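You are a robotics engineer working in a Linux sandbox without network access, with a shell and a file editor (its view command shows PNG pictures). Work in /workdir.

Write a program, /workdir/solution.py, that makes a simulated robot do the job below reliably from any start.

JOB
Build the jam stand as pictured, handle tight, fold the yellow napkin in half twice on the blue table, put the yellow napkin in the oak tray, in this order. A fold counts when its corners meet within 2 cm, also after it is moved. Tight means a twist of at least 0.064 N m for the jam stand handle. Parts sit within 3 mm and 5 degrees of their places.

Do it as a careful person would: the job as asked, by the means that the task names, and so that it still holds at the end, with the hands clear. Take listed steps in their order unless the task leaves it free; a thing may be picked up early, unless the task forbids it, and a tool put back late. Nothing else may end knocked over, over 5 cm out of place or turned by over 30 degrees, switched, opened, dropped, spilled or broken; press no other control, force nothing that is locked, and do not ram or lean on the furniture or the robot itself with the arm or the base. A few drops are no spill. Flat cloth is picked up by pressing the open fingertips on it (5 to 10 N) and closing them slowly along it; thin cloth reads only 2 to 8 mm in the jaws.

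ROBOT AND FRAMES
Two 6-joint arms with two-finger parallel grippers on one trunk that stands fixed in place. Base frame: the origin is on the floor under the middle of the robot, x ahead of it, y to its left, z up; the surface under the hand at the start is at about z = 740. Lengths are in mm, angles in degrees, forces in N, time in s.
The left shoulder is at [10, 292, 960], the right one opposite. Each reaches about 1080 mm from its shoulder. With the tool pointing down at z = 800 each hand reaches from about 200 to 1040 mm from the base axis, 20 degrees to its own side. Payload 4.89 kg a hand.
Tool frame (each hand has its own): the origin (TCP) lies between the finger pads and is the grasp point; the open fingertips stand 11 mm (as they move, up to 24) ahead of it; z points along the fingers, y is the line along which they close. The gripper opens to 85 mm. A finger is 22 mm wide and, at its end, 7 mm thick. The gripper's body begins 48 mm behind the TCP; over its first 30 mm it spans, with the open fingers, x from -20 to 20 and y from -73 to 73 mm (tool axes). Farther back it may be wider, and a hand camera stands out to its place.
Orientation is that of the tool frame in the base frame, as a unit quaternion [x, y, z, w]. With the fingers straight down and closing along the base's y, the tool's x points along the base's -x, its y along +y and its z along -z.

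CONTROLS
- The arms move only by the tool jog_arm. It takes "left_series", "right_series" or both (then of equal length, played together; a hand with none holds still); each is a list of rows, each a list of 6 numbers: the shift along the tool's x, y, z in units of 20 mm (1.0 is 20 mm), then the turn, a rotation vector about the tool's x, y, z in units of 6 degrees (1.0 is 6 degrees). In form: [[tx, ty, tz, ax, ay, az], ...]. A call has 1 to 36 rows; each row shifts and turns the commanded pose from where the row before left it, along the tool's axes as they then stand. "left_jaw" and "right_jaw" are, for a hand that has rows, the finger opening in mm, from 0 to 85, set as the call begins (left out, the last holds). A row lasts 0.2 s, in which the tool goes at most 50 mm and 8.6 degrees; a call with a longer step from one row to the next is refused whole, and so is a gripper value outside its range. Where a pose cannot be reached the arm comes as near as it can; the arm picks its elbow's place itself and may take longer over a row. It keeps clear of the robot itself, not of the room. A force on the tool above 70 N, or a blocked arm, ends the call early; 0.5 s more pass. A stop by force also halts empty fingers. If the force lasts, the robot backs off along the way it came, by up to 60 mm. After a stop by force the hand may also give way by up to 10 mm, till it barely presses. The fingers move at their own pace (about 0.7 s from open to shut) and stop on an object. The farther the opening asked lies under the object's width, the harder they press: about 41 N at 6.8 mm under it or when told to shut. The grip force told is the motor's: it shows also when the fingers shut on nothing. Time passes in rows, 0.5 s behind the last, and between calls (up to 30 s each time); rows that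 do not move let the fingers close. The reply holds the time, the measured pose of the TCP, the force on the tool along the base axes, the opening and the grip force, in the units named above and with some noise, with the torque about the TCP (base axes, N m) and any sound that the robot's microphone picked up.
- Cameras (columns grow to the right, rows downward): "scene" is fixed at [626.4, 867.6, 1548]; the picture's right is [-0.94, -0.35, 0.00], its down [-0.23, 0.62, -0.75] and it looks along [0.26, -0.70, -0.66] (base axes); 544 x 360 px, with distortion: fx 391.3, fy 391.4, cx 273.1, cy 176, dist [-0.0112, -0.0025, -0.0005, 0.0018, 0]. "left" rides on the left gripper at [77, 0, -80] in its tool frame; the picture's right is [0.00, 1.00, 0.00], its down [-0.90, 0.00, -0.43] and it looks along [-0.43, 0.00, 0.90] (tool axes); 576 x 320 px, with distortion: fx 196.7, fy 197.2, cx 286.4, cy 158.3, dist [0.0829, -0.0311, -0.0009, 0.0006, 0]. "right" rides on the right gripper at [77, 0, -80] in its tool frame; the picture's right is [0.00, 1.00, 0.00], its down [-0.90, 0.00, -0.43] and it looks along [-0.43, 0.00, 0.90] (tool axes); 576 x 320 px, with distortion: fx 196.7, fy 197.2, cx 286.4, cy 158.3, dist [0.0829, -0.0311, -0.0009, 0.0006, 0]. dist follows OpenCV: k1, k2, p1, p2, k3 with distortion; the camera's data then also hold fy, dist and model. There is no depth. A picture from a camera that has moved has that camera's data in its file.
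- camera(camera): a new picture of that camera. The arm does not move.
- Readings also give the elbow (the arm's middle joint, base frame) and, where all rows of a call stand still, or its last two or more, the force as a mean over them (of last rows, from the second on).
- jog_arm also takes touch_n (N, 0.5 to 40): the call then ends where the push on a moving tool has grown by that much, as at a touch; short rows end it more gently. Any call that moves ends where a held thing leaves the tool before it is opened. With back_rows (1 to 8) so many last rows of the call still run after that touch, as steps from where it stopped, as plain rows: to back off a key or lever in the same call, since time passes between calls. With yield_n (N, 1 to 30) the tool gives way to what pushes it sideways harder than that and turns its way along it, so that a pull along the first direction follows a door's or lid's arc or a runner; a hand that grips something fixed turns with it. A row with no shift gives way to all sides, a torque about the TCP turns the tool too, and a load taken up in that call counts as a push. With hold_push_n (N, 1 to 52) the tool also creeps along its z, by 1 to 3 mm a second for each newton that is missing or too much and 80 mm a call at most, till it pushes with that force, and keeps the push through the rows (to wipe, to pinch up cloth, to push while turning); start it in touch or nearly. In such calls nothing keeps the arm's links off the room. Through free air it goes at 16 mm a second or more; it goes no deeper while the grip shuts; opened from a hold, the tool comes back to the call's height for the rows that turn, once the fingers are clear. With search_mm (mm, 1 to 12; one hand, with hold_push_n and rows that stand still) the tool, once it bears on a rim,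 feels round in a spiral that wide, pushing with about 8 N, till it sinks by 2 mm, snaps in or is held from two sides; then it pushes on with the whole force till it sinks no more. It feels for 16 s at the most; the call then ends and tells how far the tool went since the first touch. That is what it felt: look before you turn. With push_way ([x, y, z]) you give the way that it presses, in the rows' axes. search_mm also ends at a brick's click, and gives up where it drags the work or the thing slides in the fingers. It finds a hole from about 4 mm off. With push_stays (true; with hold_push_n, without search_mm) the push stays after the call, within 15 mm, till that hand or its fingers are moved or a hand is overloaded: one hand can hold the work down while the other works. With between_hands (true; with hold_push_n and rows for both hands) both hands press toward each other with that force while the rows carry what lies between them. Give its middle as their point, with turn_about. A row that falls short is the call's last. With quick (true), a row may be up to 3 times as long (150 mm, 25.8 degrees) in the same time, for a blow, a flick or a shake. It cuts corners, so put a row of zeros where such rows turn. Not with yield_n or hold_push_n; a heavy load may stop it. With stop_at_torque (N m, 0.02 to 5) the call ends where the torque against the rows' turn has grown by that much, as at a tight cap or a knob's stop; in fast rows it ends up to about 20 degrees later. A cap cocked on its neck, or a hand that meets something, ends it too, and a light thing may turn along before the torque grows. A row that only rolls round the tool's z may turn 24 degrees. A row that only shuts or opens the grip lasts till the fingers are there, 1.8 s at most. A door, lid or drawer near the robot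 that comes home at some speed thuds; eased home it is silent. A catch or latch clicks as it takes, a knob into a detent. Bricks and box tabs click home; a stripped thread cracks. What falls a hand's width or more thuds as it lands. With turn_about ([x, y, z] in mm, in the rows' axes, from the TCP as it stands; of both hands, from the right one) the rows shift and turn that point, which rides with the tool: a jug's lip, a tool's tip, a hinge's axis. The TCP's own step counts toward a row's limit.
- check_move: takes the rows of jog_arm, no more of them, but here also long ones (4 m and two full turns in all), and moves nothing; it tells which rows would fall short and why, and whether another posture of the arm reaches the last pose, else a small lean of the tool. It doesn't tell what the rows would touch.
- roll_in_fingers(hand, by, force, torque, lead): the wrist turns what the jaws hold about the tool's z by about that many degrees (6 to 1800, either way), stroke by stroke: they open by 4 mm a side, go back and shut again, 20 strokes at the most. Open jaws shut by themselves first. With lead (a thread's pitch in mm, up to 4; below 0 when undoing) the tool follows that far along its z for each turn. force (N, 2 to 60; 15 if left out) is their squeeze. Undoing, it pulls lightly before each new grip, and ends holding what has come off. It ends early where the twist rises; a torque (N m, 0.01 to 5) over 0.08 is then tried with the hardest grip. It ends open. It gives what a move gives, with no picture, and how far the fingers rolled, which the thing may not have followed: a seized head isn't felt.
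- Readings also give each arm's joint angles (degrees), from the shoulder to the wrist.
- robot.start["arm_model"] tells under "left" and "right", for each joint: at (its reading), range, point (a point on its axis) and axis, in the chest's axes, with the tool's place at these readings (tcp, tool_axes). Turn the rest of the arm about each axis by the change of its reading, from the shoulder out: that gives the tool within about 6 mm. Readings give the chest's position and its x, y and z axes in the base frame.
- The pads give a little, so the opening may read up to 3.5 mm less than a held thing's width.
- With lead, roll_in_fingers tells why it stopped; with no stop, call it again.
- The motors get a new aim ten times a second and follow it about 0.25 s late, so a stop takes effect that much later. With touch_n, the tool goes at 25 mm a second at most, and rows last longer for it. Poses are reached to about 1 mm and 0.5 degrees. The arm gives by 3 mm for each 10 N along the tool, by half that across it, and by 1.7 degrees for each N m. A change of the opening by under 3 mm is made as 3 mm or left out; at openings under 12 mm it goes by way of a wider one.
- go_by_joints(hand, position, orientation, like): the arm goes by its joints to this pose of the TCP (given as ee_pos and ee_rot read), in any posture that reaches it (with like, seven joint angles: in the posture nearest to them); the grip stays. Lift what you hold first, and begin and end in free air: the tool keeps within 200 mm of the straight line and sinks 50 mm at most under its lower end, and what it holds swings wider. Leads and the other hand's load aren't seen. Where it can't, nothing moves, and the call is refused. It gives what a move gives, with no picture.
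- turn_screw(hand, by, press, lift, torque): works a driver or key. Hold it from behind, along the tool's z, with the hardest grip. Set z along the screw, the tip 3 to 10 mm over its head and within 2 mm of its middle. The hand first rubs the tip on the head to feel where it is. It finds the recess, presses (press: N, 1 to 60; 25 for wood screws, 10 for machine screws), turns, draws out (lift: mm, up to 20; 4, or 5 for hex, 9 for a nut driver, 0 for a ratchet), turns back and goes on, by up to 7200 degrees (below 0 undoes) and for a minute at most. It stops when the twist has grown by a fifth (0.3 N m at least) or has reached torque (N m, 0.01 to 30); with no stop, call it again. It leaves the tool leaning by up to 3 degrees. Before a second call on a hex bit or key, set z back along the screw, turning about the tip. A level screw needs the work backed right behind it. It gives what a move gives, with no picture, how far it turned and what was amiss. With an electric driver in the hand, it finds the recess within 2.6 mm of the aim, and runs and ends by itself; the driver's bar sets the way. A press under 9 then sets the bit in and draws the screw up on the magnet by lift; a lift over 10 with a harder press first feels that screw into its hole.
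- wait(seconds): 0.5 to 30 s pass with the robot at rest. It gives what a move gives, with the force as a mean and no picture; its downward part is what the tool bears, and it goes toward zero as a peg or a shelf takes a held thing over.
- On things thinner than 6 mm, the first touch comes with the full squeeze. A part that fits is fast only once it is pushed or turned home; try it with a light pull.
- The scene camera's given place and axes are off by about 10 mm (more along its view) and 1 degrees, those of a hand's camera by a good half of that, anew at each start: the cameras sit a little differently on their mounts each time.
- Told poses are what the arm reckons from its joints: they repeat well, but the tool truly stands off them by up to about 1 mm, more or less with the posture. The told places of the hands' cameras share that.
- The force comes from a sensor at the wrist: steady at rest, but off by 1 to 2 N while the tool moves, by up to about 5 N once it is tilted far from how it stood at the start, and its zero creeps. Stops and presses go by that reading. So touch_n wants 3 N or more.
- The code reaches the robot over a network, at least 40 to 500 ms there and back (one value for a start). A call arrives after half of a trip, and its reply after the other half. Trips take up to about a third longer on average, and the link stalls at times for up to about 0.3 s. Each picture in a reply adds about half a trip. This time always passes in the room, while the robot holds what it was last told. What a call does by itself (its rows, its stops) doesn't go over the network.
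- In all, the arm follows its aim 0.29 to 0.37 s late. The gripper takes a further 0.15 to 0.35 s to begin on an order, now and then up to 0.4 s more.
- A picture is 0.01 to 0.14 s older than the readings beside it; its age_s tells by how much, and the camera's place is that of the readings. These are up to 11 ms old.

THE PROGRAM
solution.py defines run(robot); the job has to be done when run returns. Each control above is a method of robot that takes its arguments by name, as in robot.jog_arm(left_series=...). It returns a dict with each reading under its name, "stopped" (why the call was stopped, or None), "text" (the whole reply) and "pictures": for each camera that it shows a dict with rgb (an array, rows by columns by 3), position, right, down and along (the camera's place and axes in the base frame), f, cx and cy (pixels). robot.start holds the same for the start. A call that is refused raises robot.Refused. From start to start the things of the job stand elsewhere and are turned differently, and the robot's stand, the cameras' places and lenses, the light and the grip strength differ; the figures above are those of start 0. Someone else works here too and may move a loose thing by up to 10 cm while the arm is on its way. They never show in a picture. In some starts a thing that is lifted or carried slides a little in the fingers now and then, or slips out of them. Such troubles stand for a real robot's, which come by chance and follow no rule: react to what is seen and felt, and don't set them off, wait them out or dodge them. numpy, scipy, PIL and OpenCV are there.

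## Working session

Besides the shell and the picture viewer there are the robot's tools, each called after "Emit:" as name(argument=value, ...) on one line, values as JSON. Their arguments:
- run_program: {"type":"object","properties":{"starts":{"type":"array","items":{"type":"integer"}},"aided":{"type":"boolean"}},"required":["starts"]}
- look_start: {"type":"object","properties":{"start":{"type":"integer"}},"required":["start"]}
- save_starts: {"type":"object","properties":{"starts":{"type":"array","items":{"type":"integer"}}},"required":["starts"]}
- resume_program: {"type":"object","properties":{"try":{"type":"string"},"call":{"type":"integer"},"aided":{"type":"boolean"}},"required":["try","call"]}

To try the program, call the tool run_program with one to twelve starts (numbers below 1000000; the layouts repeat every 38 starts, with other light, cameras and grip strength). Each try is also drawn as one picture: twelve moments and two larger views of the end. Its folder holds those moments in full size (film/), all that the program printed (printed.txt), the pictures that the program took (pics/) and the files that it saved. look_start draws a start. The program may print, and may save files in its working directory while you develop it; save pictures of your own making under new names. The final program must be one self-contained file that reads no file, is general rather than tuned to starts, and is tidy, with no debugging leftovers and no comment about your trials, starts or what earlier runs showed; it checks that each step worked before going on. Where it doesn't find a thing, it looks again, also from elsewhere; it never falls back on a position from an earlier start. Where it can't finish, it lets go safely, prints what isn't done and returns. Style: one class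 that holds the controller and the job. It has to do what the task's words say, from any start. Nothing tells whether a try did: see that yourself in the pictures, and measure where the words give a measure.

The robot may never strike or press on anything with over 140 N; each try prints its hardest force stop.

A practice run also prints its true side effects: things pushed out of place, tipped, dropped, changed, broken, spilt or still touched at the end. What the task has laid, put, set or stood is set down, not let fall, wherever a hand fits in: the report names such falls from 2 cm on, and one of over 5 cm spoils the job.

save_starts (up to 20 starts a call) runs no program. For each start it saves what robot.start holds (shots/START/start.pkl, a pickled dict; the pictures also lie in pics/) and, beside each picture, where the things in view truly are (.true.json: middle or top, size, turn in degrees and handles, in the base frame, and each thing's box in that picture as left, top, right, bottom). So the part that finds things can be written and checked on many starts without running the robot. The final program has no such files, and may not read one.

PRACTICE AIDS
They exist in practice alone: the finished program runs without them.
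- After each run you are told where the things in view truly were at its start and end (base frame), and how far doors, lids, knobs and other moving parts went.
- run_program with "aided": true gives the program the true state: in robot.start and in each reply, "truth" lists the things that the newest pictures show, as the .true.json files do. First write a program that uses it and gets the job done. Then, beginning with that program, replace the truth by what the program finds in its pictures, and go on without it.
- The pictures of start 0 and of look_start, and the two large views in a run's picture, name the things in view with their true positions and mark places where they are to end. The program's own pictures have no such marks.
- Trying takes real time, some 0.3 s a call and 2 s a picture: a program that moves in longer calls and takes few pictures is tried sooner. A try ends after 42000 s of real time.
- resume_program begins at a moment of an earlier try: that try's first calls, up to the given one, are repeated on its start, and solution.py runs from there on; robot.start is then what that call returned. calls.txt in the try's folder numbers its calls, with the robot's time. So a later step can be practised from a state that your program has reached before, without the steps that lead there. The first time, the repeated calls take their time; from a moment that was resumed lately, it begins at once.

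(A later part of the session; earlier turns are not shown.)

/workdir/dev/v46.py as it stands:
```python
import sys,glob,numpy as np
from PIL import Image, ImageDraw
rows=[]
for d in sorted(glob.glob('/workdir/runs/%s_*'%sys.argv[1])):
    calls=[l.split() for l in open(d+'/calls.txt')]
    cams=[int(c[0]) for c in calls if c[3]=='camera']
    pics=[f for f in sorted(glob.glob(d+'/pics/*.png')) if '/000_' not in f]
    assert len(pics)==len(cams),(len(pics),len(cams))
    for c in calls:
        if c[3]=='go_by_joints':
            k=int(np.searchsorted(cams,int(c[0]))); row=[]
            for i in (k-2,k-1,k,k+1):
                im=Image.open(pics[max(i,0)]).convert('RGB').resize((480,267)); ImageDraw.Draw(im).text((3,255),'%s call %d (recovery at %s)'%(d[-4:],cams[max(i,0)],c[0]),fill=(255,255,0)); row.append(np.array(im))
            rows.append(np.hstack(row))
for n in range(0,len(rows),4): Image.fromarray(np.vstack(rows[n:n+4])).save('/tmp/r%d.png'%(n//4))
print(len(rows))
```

```bash
cd /workdir; cat src/e_stand*
```

```text
    # ---- Taking and setting parts ----

    def grip(self, name, foot, axes, width, source):
        """Shuts the right hand on a part and notes how the part sits in it. One that leans reads wider at first."""
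        self.stay(['right'], jaw=max(width - 11, 0))
        if not -3 < self.width('right') - width < 3 + width / 12:
            raise self.Hitch(f'the {name} is not in the jaws')
        p, R = self.pose('right')
        self.held = SimpleNamespace(name=name, foot=(foot - p) @ R * (1, 0, 1), axes=R.T @ axes,
                                    width=width, source=source, taken=(p, R))
        if source != 'block':
            self.loose[source].sort(key=lambda place: apart(place, p))
            del self.loose[source][0]

    def check_held(self):
        if abs(self.width('right') - self.held.width) > 3.5:
            raise self.Hitch(f'the {self.held.name} has slipped out')

    def release(self):
        """Opens the right hand and draws it back from the part."""
        held, self.held = self.held, None
        self.stay(['right'], jaw=held.width + 14)
        p, R = self.aim['right']
        self.go('right', p - 60 * (R[:, 2] if R[2, 2] > -0.8 else -UP), step=20)

    def take_standing(self, name, yaws, source, offset=(0, 0, 0), slant=np.eye(3)):
        """Takes the highest or else the nearest standing part, with the yaw that leaves the hand most room."""
        height, opening, width = GRIPS[name]
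        index = int(np.argmin([place[0] - 10 * place[2] for place in self.loose[source]]))
        fallen, before = perched(self.loose[source][index]), shifted(self.loose[source][index], offset)
        grip, opening = before[:3] + height * slant[:, 2], opening + 12 * fallen
        for lean in range(0, 40, 3):
            tool = ry(-lean) @ DOWN
            choices = [slant @ rz(yaw) for yaw in yaws
                       if self.reaches('right', np.r_[grip[:2], max(960, grip[2] + 150)], slant @ rz(yaw) @ tool, 8)]
            if choices:
                break
        else:
            raise self.Hitch(f'the {name} is out of reach')
        room = self.room([(grip, axes @ tool) for axes in choices], opening, but=before)
        axes = choices[np.argmax(np.minimum(room, 14) - np.arange(len(choices)) / 10)]
        self.travel(grip + 60 * UP, axes @ tool, jaw=opening)
        place = before if fallen else shifted(self.confirm(source, index), offset)
        axes = rz(wrap(place[3] - before[3], 180)) @ axes
        self.come_down(place[:3] + (height + lean / 6) * axes[:, 2], axes @ tool, opening)
        self.grip(name, place[:3], axes, width, source)
        self.go('right', self.aim['right'][0] + 22 * axes[:, 2], step=8)

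    def come_down(self, p, R, opening):
        """Lowers the open right hand round a standing part."""
        if self.move({'right': [(p + 52 * UP, R), (p, R)]}, opening, step=5, touch_n=6):
            raise self.Hitch('the fingers met something on their way down')

    def lying_grip(self, name, place):
        """The best way to take a lying part. It is direct if the part can be stood up in that grip."""
        part, plans = LYING[name], []
        along = rz(place[3]) @ ry(-part.slope)[:, 0]
        point = place[:3] + part.height * UP + (part.grip - part.middle) * along
        indirect = [(pitch, flip) for pitch in (63, 76, 90, 104, 117) for flip in (0, 180)]
        for roll in range(-44, 45, 2):
            down = spin(along, roll) @ unit(along * along[2] - UP)
            axes = np.c_[down, np.cross(along, down), along]
            for pitch, flip in [(part.pitch, 0)] + indirect:
                R, direct = axes @ ry(-pitch) @ DOWN @ rz(flip), (pitch, flip) == (part.pitch, 0)
                if direct:
                    cost = abs(roll) + 40 * (abs(roll) > 26)
                else:
                    cost = abs(roll) + 22 + abs(pitch - 90) / 3 + askew(R, self.aim['right'][1]) / 20
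                plans.append(SimpleNamespace(point=point, R=R, axes=axes, roll=roll, direct=direct, cost=cost))
        room = np.min([self.room([(point - back * plan.R[:, 2], plan.R) for plan in plans], part.width + 11, but=place)
                       for back in (15, 55, 95)], 0)
        for k in np.argsort([plan.cost for plan in plans] + 8 * np.maximum(4 - room, 0)):
            if all(self.reaches('right', point - back * plans[k].R[:, 2], plans[k].R, 12) for back in (15, 95)):
                return plans[k]
        raise self.Hitch(f'the {name} is out of reach')

    def take_lying(self, name):
        """Takes a lying part so that it can be stood up. Where that can't be done as it lies,
        lays it down anew, nearer by and across the arm, and tells so by returning False."""
        source, part = 'lying ' + name, LYING[name]
        plan = self.lying_grip(name, self.loose[source][0])
        for _ in range(3):
            self.travel(plan.point - 95 * plan.R[:, 2], plan.R, jaw=max(60, part.width + 20))
            plan = self.lying_grip(name, self.confirm(source))
            if askew(plan.R, self.aim['right'][1]) < 25:
                break
        else:
            raise self.Hitch(f'the {name} does not lie still')
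        point, R, axes = plan.point, plan.R, plan.axes
        self.move({'right': [(point - 85 * R[:, 2], R), (point - (40 + part.width / 2) * R[:, 2], R)]},
                  jaw=1.1 * part.width + 10, step=15)
        self.go('right', point - 8 * R[:, 2], R, step=2.5, touch_n=4)
        if abs(plan.roll) > 14:
            self.stay(['right'], jaw=part.width + 4)
            self.go('right', point - 8 * R[:, 2], R, step=2, touch_n=3)
        p, R = self.pose('right')
        x, z = np.linalg.solve(np.array([UP, axes[:, 2]]) @ R[:, ::2], [point[2] - p[2], (point - p) @ axes[:, 2]])
        if z > self.tip(part.width) + 2:
            raise self.Hitch(f'the fingers did not get round the {name}')
        turn = wrap(-90 - self.loose[source][0][3], 360)
        self.grip(name, p + R @ (x, 0, z) - part.grip * axes[:, 2], R @ plan.R.T @ axes, part.width, source)
        self.go('right', p - 50 * R[:, 2], R, step=15)
        if not plan.direct:
            self.put_aside([rz(turn + more) @ R for more in (0, -30, 30, -60, 60, -90, 90, 180)],
                           self.held.axes @ ry(-part.pitch) @ DOWN)
        return plan.direct

    def put_aside(self, turns, regrip=np.eye(3)):
        """Sets the held part down where the table is free, with the hand in the first of some turns that will do.

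        regrip: the turn of the hand, in its own axes, with which the part is to be taken again.
        """
        spots = []
        for rank, R in enumerate(turns):
            z = TABLE - np.vstack(self.held_bodies(np.zeros(3), R))[:, 2].min()
            next_grip = R @ regrip
            points = np.mgrid[740:1010:20, -540:-200:25, z:z + 1].reshape(3, -1).T
            rooms = np.min([self.room([(p, S) for p in points], self.held.width + 14) for S in (R, next_grip)], 0)
            spots += [(min(room, 22) - apart(p, self.aim['right'][0]) / 25 - 6 * rank, p, R, next_grip)
                      for p, room in zip(points, rooms)]
        p, R = next(((p, R) for _, p, R, S in sorted(spots, key=lambda spot: -spot[0])
                     if self.reaches('right', p + 40 * UP, R)
                     and self.reaches('right', p - 60 * S[:, 2] - (25, 0, 0), S)), self.held.taken)
        self.travel(p + 25 * UP, R)
        if self.touch_down(p, R, 18, 10) > 8 and self.held.source.startswith('lying'):
            raise self.Hitch(f'the {self.held.name} does not come down on its foot')
        self.release()

    def holding_at(self, place, yaw):
        """The pose of the right hand that stands the held part upright at a place."""
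        R = rz(yaw) @ self.held.axes.T
        return place[:3] - R @ self.held.foot, R

    def bring(self, offset, yaw, hover):
        """Carries the held part to above its seat, looks at the base again and gives the pose that seats it.

        Where the close look fails, the base is looked for from above, and that view decides whether it has moved.
        """
        self.check_held()
        unmoved = False
        for _ in range(3):
            base = self.loose['base'][0]
            p, R = self.holding_at(shifted(base, offset), base[3] + yaw)
            self.travel(p + hover, R)
            self.check_held()
            if unmoved:
                return p, R
            try:
                base = self.confirm('base')
                return self.holding_at(shifted(base, offset), base[3] + yaw)
            except self.Hitch:
                self.find_base_again()
                unmoved = apart(self.loose['base'][0], base) < 3
        raise self.Hitch('the base does not stay in its place')

    def find_base_again(self):
        """Looks for the base from higher up, with the held part out of the way."""
        old = self.loose['base'][0]
        p, R = self.aim['right']
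        self.go('right', self.raised('right', p, R, 1000))
        for shift in ((110, 0), (110, -100), (110, 100), (190, 0)):
            self.travel(np.r_[old[:2] + shift, 1020], DOWN)
            found = self.search(self.look('right'), 'base', old, 150)
            if found:
                self.loose['base'] = [found[0][2]]
                return
        raise self.Hitch('the base is not found')

    def touch_down(self, p, R, above, below):
        """Lowers the right hand past a pose until it bears on something. Tells how far above the pose that is."""
        start = self.aim['right'][0]
        self.move({'right': [(np.r_[start[:2], max(start[2], p[2] + above)], None), (p + above * UP, R)]}, step=12)
        self.go('right', p - below * UP, R, step=2, touch_n=5)
        self.check_held()
        return self.pose('right')[0][2] - p[2]

    @staticmethod
    def likeliest(pokes, depth):
        """Where a seat most likely is, from the spots at which a part came down and the heights at which it stopped.

        A part drops in within less than a millimetre of its seat's middle, and dips a little within about two.
        """
        spots = np.mgrid[-8:8.1:0.2, -8:8.1:0.2].transpose(1, 2, 0)
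        belief, rim = (1 + (spots ** 2).sum(2) / 5) ** -2.5, max(0.9 * depth, pokes[:, 2].max())
        for poke in pokes:
            off = np.linalg.norm(spots - poke[:2], axis=2)
            enters, dips = (1 / (1 + np.exp((off - reach) / blur)) for reach, blur in ((0.7, 0.12), (1.9, 0.35)))
            if poke[2] < rim - 0.78 * depth:
                belief *= enters + 0.001
            else:
                belief *= (1 - 0.95 * enters) * (dips + 0.02 if poke[2] < rim - 1 else 1 - 0.75 * dips)
        return spots.reshape(-1, 2)[gaussian_filter(belief, 2.5).argmax()]

    def seat(self, p, R):
        """Lowers the held part into its seat, feeling round for that as long as it lands on the rim.

        Tells how far above the given pose it has come to rest.
        """
        depth, foot = DEPTHS[self.held.name], p + R @ self.held.foot
        spot, above, pokes = np.zeros(2), depth + 8, np.zeros((0, 3))
        for _ in range(18):
            height = self.touch_down(p + np.r_[spot, 0], R, above, 8)
            at, S = self.pose('right')
            slid = height - pokes[:, 2].max(initial=-depth)
            if slid > 2.5 and height - slid > 0.8 * depth and len(pokes) > 1:
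                pokes[:, 2] += slid
            pokes = np.vstack([pokes, np.r_[(at + S @ self.held.foot - foot)[:2], height]])
            if height < max(0.45 * depth, pokes[:, 2].max() - 0.78 * depth):
                return height
            spot = self.likeliest(pokes, depth)
            above = max(pokes[:, 2].max() + 2.5, pokes[:, 2].min() + depth * (pokes[:, 2].min() < 0.75 * depth) + 1.5)
        raise self.Hitch(f'the {self.held.name} does not go into its seat')

    def put_back(self):
        """Sets down what the right hand still holds, where it was taken."""
        if self.held and abs(self.width('right') - self.held.width) < 3.5:
            p, R = self.held.taken
            self.travel(p + 30 * UP, R)
            if self.held.source == 'block':
                self.seat(p, R)
            else:
                self.touch_down(p, R, 22, 6)
            self.release()

    def withdraw(self, hand):
        """Lets go of whatever a hand touches, and takes it up and away."""
        self.stay([hand], jaw=min(self.width(hand) + 14, 85))
        p, R = self.aim[hand]
        p = p - 40 * R[:, 2] + 10 * UP
        with suppress(self.Hitch):
            self.move({hand: [(p, R), (self.raised(hand, p, R, 1000), R)]}, step=25)
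        p, R = self.park(hand)[0]
        self.send(self.robot.go_by_joints, [hand], hand=hand, position=p.tolist(),
                  orientation=Rotation.from_matrix(R).as_quat().tolist(),
                  like=list(self.robot.start[hand + '_joint angles']))

    def recover(self):
        """Frees both hands after a hitch and forgets where the loose parts were."""
        with suppress(self.Hitch):
            self.put_back()
        self.held = self.last_set = None
        for hand in HANDS:
            if np.linalg.norm(self.aim[hand][0] - self.park(hand)[0][0]) > 10:
                with suppress(self.Hitch):
                    self.withdraw(hand)
        self.loose = {form: [] for form in self.loose}

    # ---- The jam stand ----

    def stand_handle(self):
        """Stands the handle on the start of the stud's thread."""
        if self.take_lying('handle'):
            p, R = self.bring((0, 0, BASE_TOP + THREAD), 5 - self.loose['base'][0][3], (-12, 0, 32))
            error = self.touch_down(p + (0, 14, -THREAD), R, 14, 12)
            if self.seat(p + error * UP, R) < -THREAD / 2:
                raise self.Hitch('the handle has come down beside its stud')
            self.release()
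            self.riders['base'].append(SEATS['base'][0])

    def tighten_handle(self):
        """Screws the handle down by its knob while the left hand holds the base."""
        base = self.loose['base'][0]
        self.travel(base[:3] + 215 * UP, rz(30) @ DOWN, jaw=85)
        base = self.confirm('base')
        R = rz(-55) @ ry(-40) @ DOWN @ rz(-90)
        spot, via = shifted(base, (0, 50, RECESS_FLOOR))[:3], ((600, 60, 980), rz(20) @ DOWN)
        self.move({'left': [via, self.by_tips(spot + 90 * UP - 50 * R[:, 2], R), self.by_tips(spot + 22 * UP, R)]},
                  jaw=0)
        self.go('left', *self.by_tips(spot - 5 * UP, R), step=3, touch_n=4)
        self.stay(['left'], hold_push_n=12, push_stays=True, push_way=(-UP @ R).tolist())
        self.go('right', base[:3] + (BASE_TOP + THREAD + KNOB_AT - 3) * UP, jaw=45, step=20)
        self.stay(['right'], jaw=25)
        if self.width('right') < 26:
            self.riders['base'].clear()
            raise self.Hitch('the handle is not standing on its stud')
        for _ in range(2):
            self.send(self.robot.roll_in_fingers, ['right'], hand='right', by=1440, force=15, torque=0.1, lead=1.0)
            if self.reply['stopped']:
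                break
        if 'rose to the torque' not in (self.reply['stopped'] or ''):
            raise self.Hitch('the handle does not get tight')
        self.tight = True
        self.go('right', self.aim['right'][0] + 60 * UP, jaw=50, step=20)
        p = self.aim['left'][0]
        self.move({'left': [(p + 40 * UP, R), (p + 90 * UP - 50 * R[:, 2], R), via] + self.park('left')})

    def fit_part(self, name, offset):
        """Takes a pot, a lid or a spoon and sets it into its seat.

        A pot that has fallen over, or a pot or lid that has fallen onto the stand, is only stood on the table.
        """
        if name == 'spoon' and self.riders['block']:
            yaw, rider = 0, min(self.riders['block'])
            slant, turned = self.stance('block', rider[1])
            self.take_standing(name, [self.loose['block'][0][3] + wrap(turned, 180)], 'block', rider[1], slant)
            self.riders['block'].remove(rider)
        elif name == 'spoon':
            yaw = -self.loose['base'][0][3]
            if offset[0] > 0:
                raise self.Hitch('a fallen spoon can not be brought into the far hole')
            if not self.take_lying(name):
                return
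        elif self.loose[name]:
            yaw, fallen = -90 * np.sign(offset[1]), any(map(perched, self.loose[name]))
            self.take_standing(name, yaw / 6 * np.array([3, 4, 2, 5, 1, 6, 0, -1, -2, -3, -4, -5, -6]), name)
            if fallen:
                self.put_aside([self.aim['right'][1], DOWN])
                return
        else:
            if self.take_lying(name):
                self.put_aside([rz(yaw) @ self.held.axes.T for yaw in (0, -25, 25)])
            return
        self.seat(*self.bring(offset, yaw, (DEPTHS[name] + 22) * UP))
        self.release()
        if name == 'lid':
            self.check_lid(offset, yaw)
        self.last_set = name, offset
        self.note_seated(self.look('right'), 'base', self.last_set)

    def check_lid(self, offset, yaw):
        """Presses the shut fingertips on the knob of a lid, and feels by its height that the lid is right down."""
        base = self.loose['base'][0]
        p, R = self.by_tips(shifted(base, offset)[:3] + LID_HEIGHT * UP, rz(base[3] + yaw) @ DOWN)
        for _ in range(2):
            self.go('right', p + 14 * UP, R, jaw=0, pause=4)
            self.go('right', p - 5 * UP, R, step=2, touch_n=5)
            if self.pose('right')[0][2] < p[2] + 1.5:
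                self.go('right', p + 46 * UP, jaw=32, pause=3)
                return
        raise self.Hitch('a lid sits crooked on its pot')

    def straighten_spoon(self, offset):
        """Turns a seated spoon in its hole until its bowl is in line with the base.

        The bowl is taken by its faces, at its very top, where the shut fingers can pass the knob of the handle.
        """
        for _ in range(4):
            off = self.stance('base', offset)[1]
            if not off:
                return
            top = shifted(self.loose['base'][0], np.add(offset, (2 * np.sign(offset[0]), 0, 129)))
            last = -90 * np.sign(off)
            p, R = top[:3], rz(top[3] + np.clip(last + off, -35, 35)) @ DOWN
            self.travel(p + 60 * UP, R, jaw=40)
            self.come_down(p, R, 40)
            self.stay(['right'], jaw=0)
            self.go('right', p, rz(top[3] + last) @ DOWN)
            self.stay(['right'], jaw=14)
            self.go('right', p + 60 * UP, step=20)
        raise self.Hitch('a spoon can not be set in line with the base')

    def build_stand(self):
        """Looks at the parts and does the next step of the leaflet, until every part is seen in its seat."""
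        self.calibrate('right')
        hitches = 0
        for _ in range(32):
            try:
                self.survey(first=max(hitches - 1, 0))
                empty = [seat for seat in SEATS['base'] if seat not in self.riders['base']]
                if not empty:
                    for _, offset in SEATS['base'][-2:]:
                        self.straighten_spoon(offset)
                    return
                if empty[0][0] == 'handle':
                    self.stand_handle()
                elif not self.tight:
                    self.tighten_handle()
                else:
                    self.fit_part(*empty[0])
                hitches = 0
            except self.Hitch:
                hitches += 1
                if hitches == len(LOOKOUTS):
                    raise
                self.recover()
        raise self.Hitch('its parts do not come together')
```

```bash
cd /workdir; cat src/f_napkin* src/g_run* src/z_end*
```

```text
    # ---- The napkin ----

    def find_table_edge(self, views):
        """The x of the table's near edge, from the views that were taken above the table."""
        points = self.grid((600, self.napkin.centre[1]), 150, TABLE, 0.5)[:, ::20]
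        edges = []
        for view in views:
            blue, seen = self.sample(view, view.colours['table'], points)
            rise = gaussian_filter1d(blue, 4, axis=0, order=1)
            found = [points[i, j, 0] for j, i in enumerate(rise[:450].argmax(0))
                     if seen[max(i - 12, 0):i + 12, j].all() and rise[i, j] > 0.05]
            if len(found) > 8 and view.eye[0] > np.median(found) + 10:
                edges.append(np.median(found))
        if not edges:
            raise self.Hitch('the edge of the table is not found')
        return np.median(edges)

    def look_at_napkin(self, hand, centre, z=TABLE + 2):
        """The folded napkin, seen from above; from a second place too if it is not all in sight."""
        views = []
        for shift, distance in (((0, 0, 0), 300), ((60, 40 * SIDE[hand], 0), 330)):
            self.go(hand, *self.overlook(hand, np.r_[centre[:2], TABLE] + shift, distance), jaw=85)
            views.append(self.look(hand))
            napkin = self.cloth(views, centre, z)
            if napkin is not None and napkin.whole:
                break
        if napkin is None:
            raise self.Hitch('the napkin is not found')
        return napkin

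    def hems(self, napkin, point, yaw):
        """How far from a point the napkin's right and left hem are, along a line that is turned by yaw from y."""
        along, across = ((napkin.points - point[:2]) @ rz(yaw)[:2, :2]).T if napkin else np.zeros((2, 0))
        near = across[abs(along) < 10]
        if len(near) < 200:
            raise self.Hitch('the napkin is not where it should be')
        low, high = np.percentile(near, [2, 98])
        return low - (high - low) / 48, high + (high - low) / 48

    def pinch_up(self, points, turns):
        """Pinches flat cloth with each hand: gathers it while pressing on it, then shuts on it firmly."""
        hands = HANDS
        for force in (8, 10, 10):
            self.move({hand: [self.by_tips(points[hand] + height * UP, turns[hand], PINCH) for height in (70, 4)]
                       for hand in hands}, jaw=PINCH, step=30)
            self.stay(hands, rows=4, hold_push_n=force)
            self.stay(hands, jaw=7, rows=4, hold_push_n=force)
            self.stay(hands, jaw=0, rows=2)
            self.move({hand: [self.by_tips(points[hand] + 16 * UP, turns[hand])] for hand in hands}, step=8)
            hands = [hand for hand in hands if self.width(hand) < 0.8]
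            if not hands:
                return
        raise self.Hitch('the napkin can not be pinched up')

    def take_at_edge(self, y, R, least):
        """Shuts the left hand, from below and above, on all the layers that hang over the table's edge.

        The lower finger first feels for the side of the table, so that it can come up close beside it.
        """
        def lower_tip(x, z):
            return self.by_tips(np.array([x, y, TABLE + z]) + 31 * np.sign(R[2, 1]) * R[:, 1], R, 62)

        rim = self.table_edge - 11 * abs(R[0, 0])
        way = [lower_tip(rim - 57, 18), lower_tip(rim - 42, -23), lower_tip(rim - 5, -23)]
        self.move({'left': way}, jaw=62, step=30)
        if self.go('left', *lower_tip(rim + 5, -23), step=1.5, touch_n=3):
            rim = (self.pose('left')[0] - lower_tip(0, -23)[0])[0]
        for gap in (EDGE_GAP, 1):
            self.move({'left': [lower_tip(rim - gap, -23), lower_tip(rim - gap, -14)]})
            self.go('left', *self.by_tips((rim - gap, y, TABLE + 3), R), jaw=0, step=4)
            self.stay(['left'], rows=1)
            if self.width('left') >= least:
                return
            self.stay(['left'], jaw=30)
            self.move({'left': [lower_tip(rim - 57, 18), lower_tip(rim - 42, -23)]}, jaw=62, step=30)
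        raise self.Hitch('the corners of the napkin are not all in the jaws')

    def fold_once(self):
        """Lifts the napkin by its middle line and lays it down doubled, its corners just over the table's edge."""
        views = self.calibrate('left')
        self.napkin = self.cloth(views, self.aim['left'][0])
        self.table_edge = self.find_table_edge(views)
        turns = {hand: rz(-SIDE[hand] * 90) @ DOWN for hand in HANDS}

        def both(x, y, z, yaw=0, tilt=0):
            return {hand: self.by_tips((x, y, TABLE + z) + SIDE[hand] * half * rz(yaw)[:, 1],
                                       rz(yaw) @ ry(tilt) @ turns[hand]) for hand in HANDS}

        for _ in range(3):
            napkin, half = self.napkin, self.napkin.size[1] / 2 - INSET
            self.move({hand: [both(*napkin.centre[:2], 190, napkin.yaw)[hand]] for hand in HANDS}, jaw=85)
            views = [self.look(hand) for hand in HANDS]
            self.napkin = self.cloth(views, napkin.centre)
            if self.napkin is None:
                raise self.Hitch('the napkin is not found')
            if apart(self.napkin.centre, napkin.centre) < 5 and abs(self.napkin.yaw - napkin.yaw) < 1.2:
                break
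        else:
            raise self.Hitch('the napkin does not lie still')
        centre, yaw = (self.napkin.centre + napkin.centre) / 2, napkin.yaw
        edge, hang = self.table_edge, napkin.size[0] / 2 - GATHER
        left, right = (self.hems(self.cloth([view], centre), centre, yaw)[side] for view, side in zip(views, (1, 0)))
        (x, y, _), half = centre + (left + right) / 2 * rz(yaw)[:, 1], (left - right) / 2 - PINCH_INSET
        self.pinch_up({hand: np.array([x, y, TABLE]) + SIDE[hand] * half * rz(yaw)[:, 1] for hand in HANDS},
                      {hand: rz(yaw) @ turns[hand] for hand in HANDS})
        crest = edge - OVERHANG + hang
        for way, step in (([(x, y, hang + 25, yaw), (edge - 27, y, hang + 25)], 25),
                          ([(edge - 27, y, hang - 66), (edge + 23, y, hang - 81, 0, 7), (crest - 76, y, 44, 0, 20),
                            (crest, y, 9, 0, 25)], 15)):
            self.move({hand: [both(*stop)[hand] for stop in way] for hand in HANDS}, step=step)
            if min(map(self.width, HANDS)) < 0.8:
                raise self.Hitch('the napkin has slipped out')
        self.crest = np.array([[crest, y - half], [crest, y + half]])
        self.stay(['left'], jaw=25)
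        p, R = self.aim['left']
        self.move({'left': [(p - 25 * R[:, 2] + 10 * UP, R), (p + 90 * UP, R)]}, step=30)
        self.napkin = self.look_at_napkin('left', (edge + 80, y + 60))
        if self.napkin.size.min() > 0.62 * napkin.size[0]:
            raise self.Hitch('the napkin does not lie doubled')

    def fold_again(self):
        """Turns the right half over onto the left: the left hand leads its corners, the right hand its crease."""
        right, left = self.hems(self.napkin, (self.table_edge + 16, 0), 0)
        start, span, width = right + INSET, left - right - 2 * INSET + 4, self.crest[1, 1] - self.crest[0, 1] - 2
        level, upright = ry(-70) @ rz(-90) @ DOWN, rz(90) @ DOWN
        self.move({'left': [((640, right + 280, 880), ry(-30) @ rz(-60) @ DOWN),
                            ((560, right + 210, 830), ry(-60) @ rz(-90) @ DOWN)]}, jaw=62)
        self.take_at_edge(start, level, 0.8)
        ways = {hand: [] for hand in HANDS}
        for k in range(1, 17):
            angle = 180 * k / 16
            done, bulge = k / 32 + (1 - np.cos(np.radians(angle))) / 4, np.sin(np.radians(angle))
            z = TABLE + min(200 * np.sqrt(done * (1 - done)) if done < 0.5 else 100, 0.6 * (1 - done) * span)
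            corners = self.table_edge - 2 + 2 * done, start + span * done, z + 3 + 11 * done
            crease = np.r_[self.crest[0] + (-10 * min(1, k / 3) - 17 * bulge, width * done), z + 9 + 14 * bulge]
            lean = spin((1, -1, 0), 12 * done) @ ry(25 * max(0, 1 - k / 5))
            ways['left'].append(self.by_tips(corners, level @ rz(-angle)))
            ways['right'].append(self.by_tips(crease, lean @ rz(-angle) @ upright))
        self.move(ways, step=20)
        for hand, opening, way in (('left', 14, ((-35, 0, 0), (-50, 0, 60))),
                                   ('right', 22, ((0, 0, 30), (-40, -60, 100)))):
            self.stay([hand], jaw=opening)
            self.move({hand: [(self.aim[hand][0] + shift, None) for shift in way]}, step=15)
        self.napkin = self.look_at_napkin('right', (self.table_edge + 80, left - 110))
        if self.napkin.size.max() > 0.65 * (left - right):
            raise self.Hitch('the napkin does not lie in quarters')

    def find_tray(self):
        """The tray as the right hand sees it from the side, where it is out of the left hand's way."""
        for x, y, roll in ((850, 400, 42), (950, 400, 42), (750, 400, 42), (850, 300, 32)):
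            self.go('right', *self.overlook('right', (x, y, TABLE), 560, roll), jaw=85)
            found = self.search(self.look('right'), 'tray', (x, y), 250)
            if found:
                return found[0][2]
        raise self.Hitch('the tray is not found')

    def lay_in_tray(self):
        """Takes all four corners together, draws the napkin over the rim and lays it out in the tray.

        The fingers point along the leading hem until that is over the rim, so that it hangs high and stays flat.
        """
        y = self.hems(self.napkin, (self.table_edge + 16, 0), 0)[1] - 2 - INSET
        R = self.aim['left'][1]
        self.find_tray()
        self.go('left', (530, y, 820), R, jaw=50)
        self.take_at_edge(y, R, 2.3)
        raised, start = ry(-45) @ rz(90) @ DOWN, np.array([self.table_edge, y, TABLE])
        self.move({'left': [self.by_tips(start + (-6, 4, 28), raised),
                            self.by_tips(start + (45, 55, 66), rz(-30) @ raised)]}, step=15)
        tray = self.find_tray()
        corner, way_in, yaw = shifted(tray, (68, 58, 5))[:3], rz(45 + tray[3])[:, 0], tray[3]
        turns = [ry(-lean) @ rz(yaw) @ DOWN for lean in range(0, 45, 2)]
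        R = next((R for R in turns if self.reaches('left', corner + 32 * UP, R, 38)), turns[-1])
        stops = (170, 85, rz(yaw) @ rx(-40) @ DOWN), (90, 30, R), (0, 8, R)
        self.move({'left': [self.by_tips(corner - back * way_in + z * UP, S) for back, z, S in stops]}, step=15)
        self.go('left', *self.by_tips(corner + 11 * UP, R, 14), jaw=14)
        self.stay(['left'], rows=2)
        self.move({'left': [self.by_tips(corner + shift - 30 * R[:, 2], R, 20)
                            for shift in (11 * UP + 8 * way_in, 90 * UP)]}, step=15)
        self.move({'right': self.park('right')})
        self.napkin = self.look_at_napkin('left', tray, TABLE + 8)
        if apart(self.napkin.centre, tray) > 50 or self.napkin.size.max() > 240:
            raise self.Hitch('the napkin does not lie folded inside the tray')
        self.move({'left': self.park('left')})

    # ---- The whole job ----

    def do(self):
        steps = {'building the jam stand': self.build_stand, 'the first fold': self.fold_once,
                 'the second fold': self.fold_again, 'laying the napkin in the tray': self.lay_in_tray}
        for done, step in enumerate(steps.values()):
            try:
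                step()
            except self.Hitch as hitch:
                self.recover()
                print(f'Not done: {", ".join(list(steps)[done:])} ({hitch}).')
                return
        print('The jam stand is built, and the napkin lies folded in the tray.')


def run(robot):
    Job(robot).do()
```

```bash
cd /workdir; python dev/v46.py 057; grep -n go_by_joints runs/057_*/calls.txt | cut -c1-120; for d in runs/057_*; do echo $d; cat $d/printed.txt; done
```

```text
runs/057_start3061/calls.txt:48:48 186.5 s go_by_joints
runs/057_start3063/calls.txt:25:25 70.1 s go_by_joints
runs/057_start3063/calls.txt:40:40 130.5 s go_by_joints
runs/057_start3066/calls.txt:72:72 249.2 s go_by_joints
runs/057_start3069/calls.txt:56:56 202.6 s go_by_joints
runs/057_start3069/calls.txt:89:89 296.0 s go_by_joints
runs/057_start3069/calls.txt:103:103 333.9 s go_by_joints
runs/057_start3069/calls.txt:115:115 373.6 s go_by_joints
runs/057_start3069/calls.txt:125:125 407.0 s go_by_joints
runs/057_start3069/calls.txt:135:135 438.5 s go_by_joints
runs/057_start3069/calls.txt:147:147 472.9 s go_by_joints
runs/057_start3070/calls.txt:70:70 231.0 s go_by_joints
runs/057_start3071/calls.txt:64:64 226.1 s go_by_joints
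runs/057_start3060
The jam stand is built, and the napkin lies folded in the tray.
runs/057_start3061
The jam stand is built, and the napkin lies folded in the tray.
runs/057_start3062
The jam stand is built, and the napkin lies folded in the tray.
runs/057_start3063
The jam stand is built, and the napkin lies folded in the tray.
runs/057_start3064
The jam stand is built, and the napkin lies folded in the tray.
runs/057_start3065
The jam stand is built, and the napkin lies folded in the tray.
runs/057_start3066
The jam stand is built, and the napkin lies folded in the tray.
runs/057_start3067
The jam stand is built, and the napkin lies folded in the tray.
runs/057_start3068
The jam stand is built, and the napkin lies folded in the tray.
runs/057_start3069
Not done: building the jam stand, the first fold, the second fold, laying the napkin in the tray (the right hand did not get to its aim).
runs/057_start3070
The jam stand is built, and the napkin lies folded in the tray.
runs/057_start3071
The jam stand is built, and the napkin lies folded in the tray.Traceback (most recent call last):
  File "/workdir/dev/v46.py", line 13, in <module>
    im=Image.open(pics[max(i,0)]).convert('RGB').resize((480,267)); ImageDraw.Draw(im).text((3,255),'%s call %d (recovery at %s)'%(d[-4:],cams[max(i,0)],c[0]),fill=(255,255,0)); row.append(np.array(im))
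                  ~~~~^^^^^^^^^^
IndexError: list index out of range
```

```bash
cd /workdir; sed -i 's/pics\[max(i,0)\]/pics[min(max(i,0),len(pics)-1)]/; s/cams\[max(i,0)\]/cams[min(max(i,0),len(cams)-1)]/' dev/v46.py; python dev/v46.py 057; for s in 3061:48 3066:72 3070:70 3071:64 3063:40; do a=${s%:*}; n=${s#*:}; echo == $a; sed -n "$((n-12)),$((n+3))p" runs/057_start$a/calls.txt; done
```

```text
13
== 3061
36 86.1 s jog_arm
37 88.1 s jog_arm
38 90.3 s jog_arm
39 164.8 s roll_in_fingers
40 166.6 s jog_arm
41 171.4 s jog_arm
42 176.4 s jog_arm
43 176.5 s camera
44 180.3 s jog_arm
45 180.4 s camera
46 182.3 s jog_arm
47 184.5 s jog_arm
48 186.5 s go_by_joints
49 189.6 s jog_arm
50 189.8 s camera
51 201.6 s jog_arm
== 3066
60 224.6 s jog_arm
61 226.1 s jog_arm
62 228.7 s jog_arm
63 230.7 s jog_arm
64 232.7 s jog_arm
65 233.0 s camera
66 237.8 s jog_arm
67 238.1 s camera
68 242.2 s jog_arm
69 242.6 s camera
70 244.8 s jog_arm
71 247.1 s jog_arm
72 249.2 s go_by_joints
73 252.6 s jog_arm
74 252.9 s camera
75 262.0 s jog_arm
== 3070
58 208.2 s jog_arm
59 209.7 s jog_arm
60 212.0 s jog_arm
61 213.8 s jog_arm
62 215.6 s jog_arm
63 215.8 s camera
64 220.7 s jog_arm
65 220.8 s camera
66 224.7 s jog_arm
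67 224.9 s camera
68 226.8 s jog_arm
69 229.0 s jog_arm
70 231.0 s go_by_joints
71 234.2 s jog_arm
72 234.4 s camera
73 243.4 s jog_arm
== 3071
52 203.1 s camera
53 204.8 s jog_arm
54 207.8 s jog_arm
55 209.5 s jog_arm
56 211.3 s jog_arm
57 211.4 s camera
58 216.1 s jog_arm
59 216.2 s camera
60 220.0 s jog_arm
61 220.1 s camera
62 222.2 s jog_arm
63 224.3 s jog_arm
64 226.1 s go_by_joints
65 229.2 s jog_arm
66 229.4 s camera
67 238.4 s jog_arm
== 3063
28 87.8 s jog_arm
29 88.3 s camera
30 95.2 s jog_arm
31 95.8 s camera
32 103.9 s jog_arm
33 104.3 s camera
34 111.6 s jog_arm
35 112.0 s camera
36 119.6 s jog_arm
37 120.1 s camera
38 125.7 s jog_arm
39 127.6 s jog_arm
40 130.5 s go_by_joints
41 134.9 s jog_arm
42 135.4 s camera
43 149.0 s jog_arm
```

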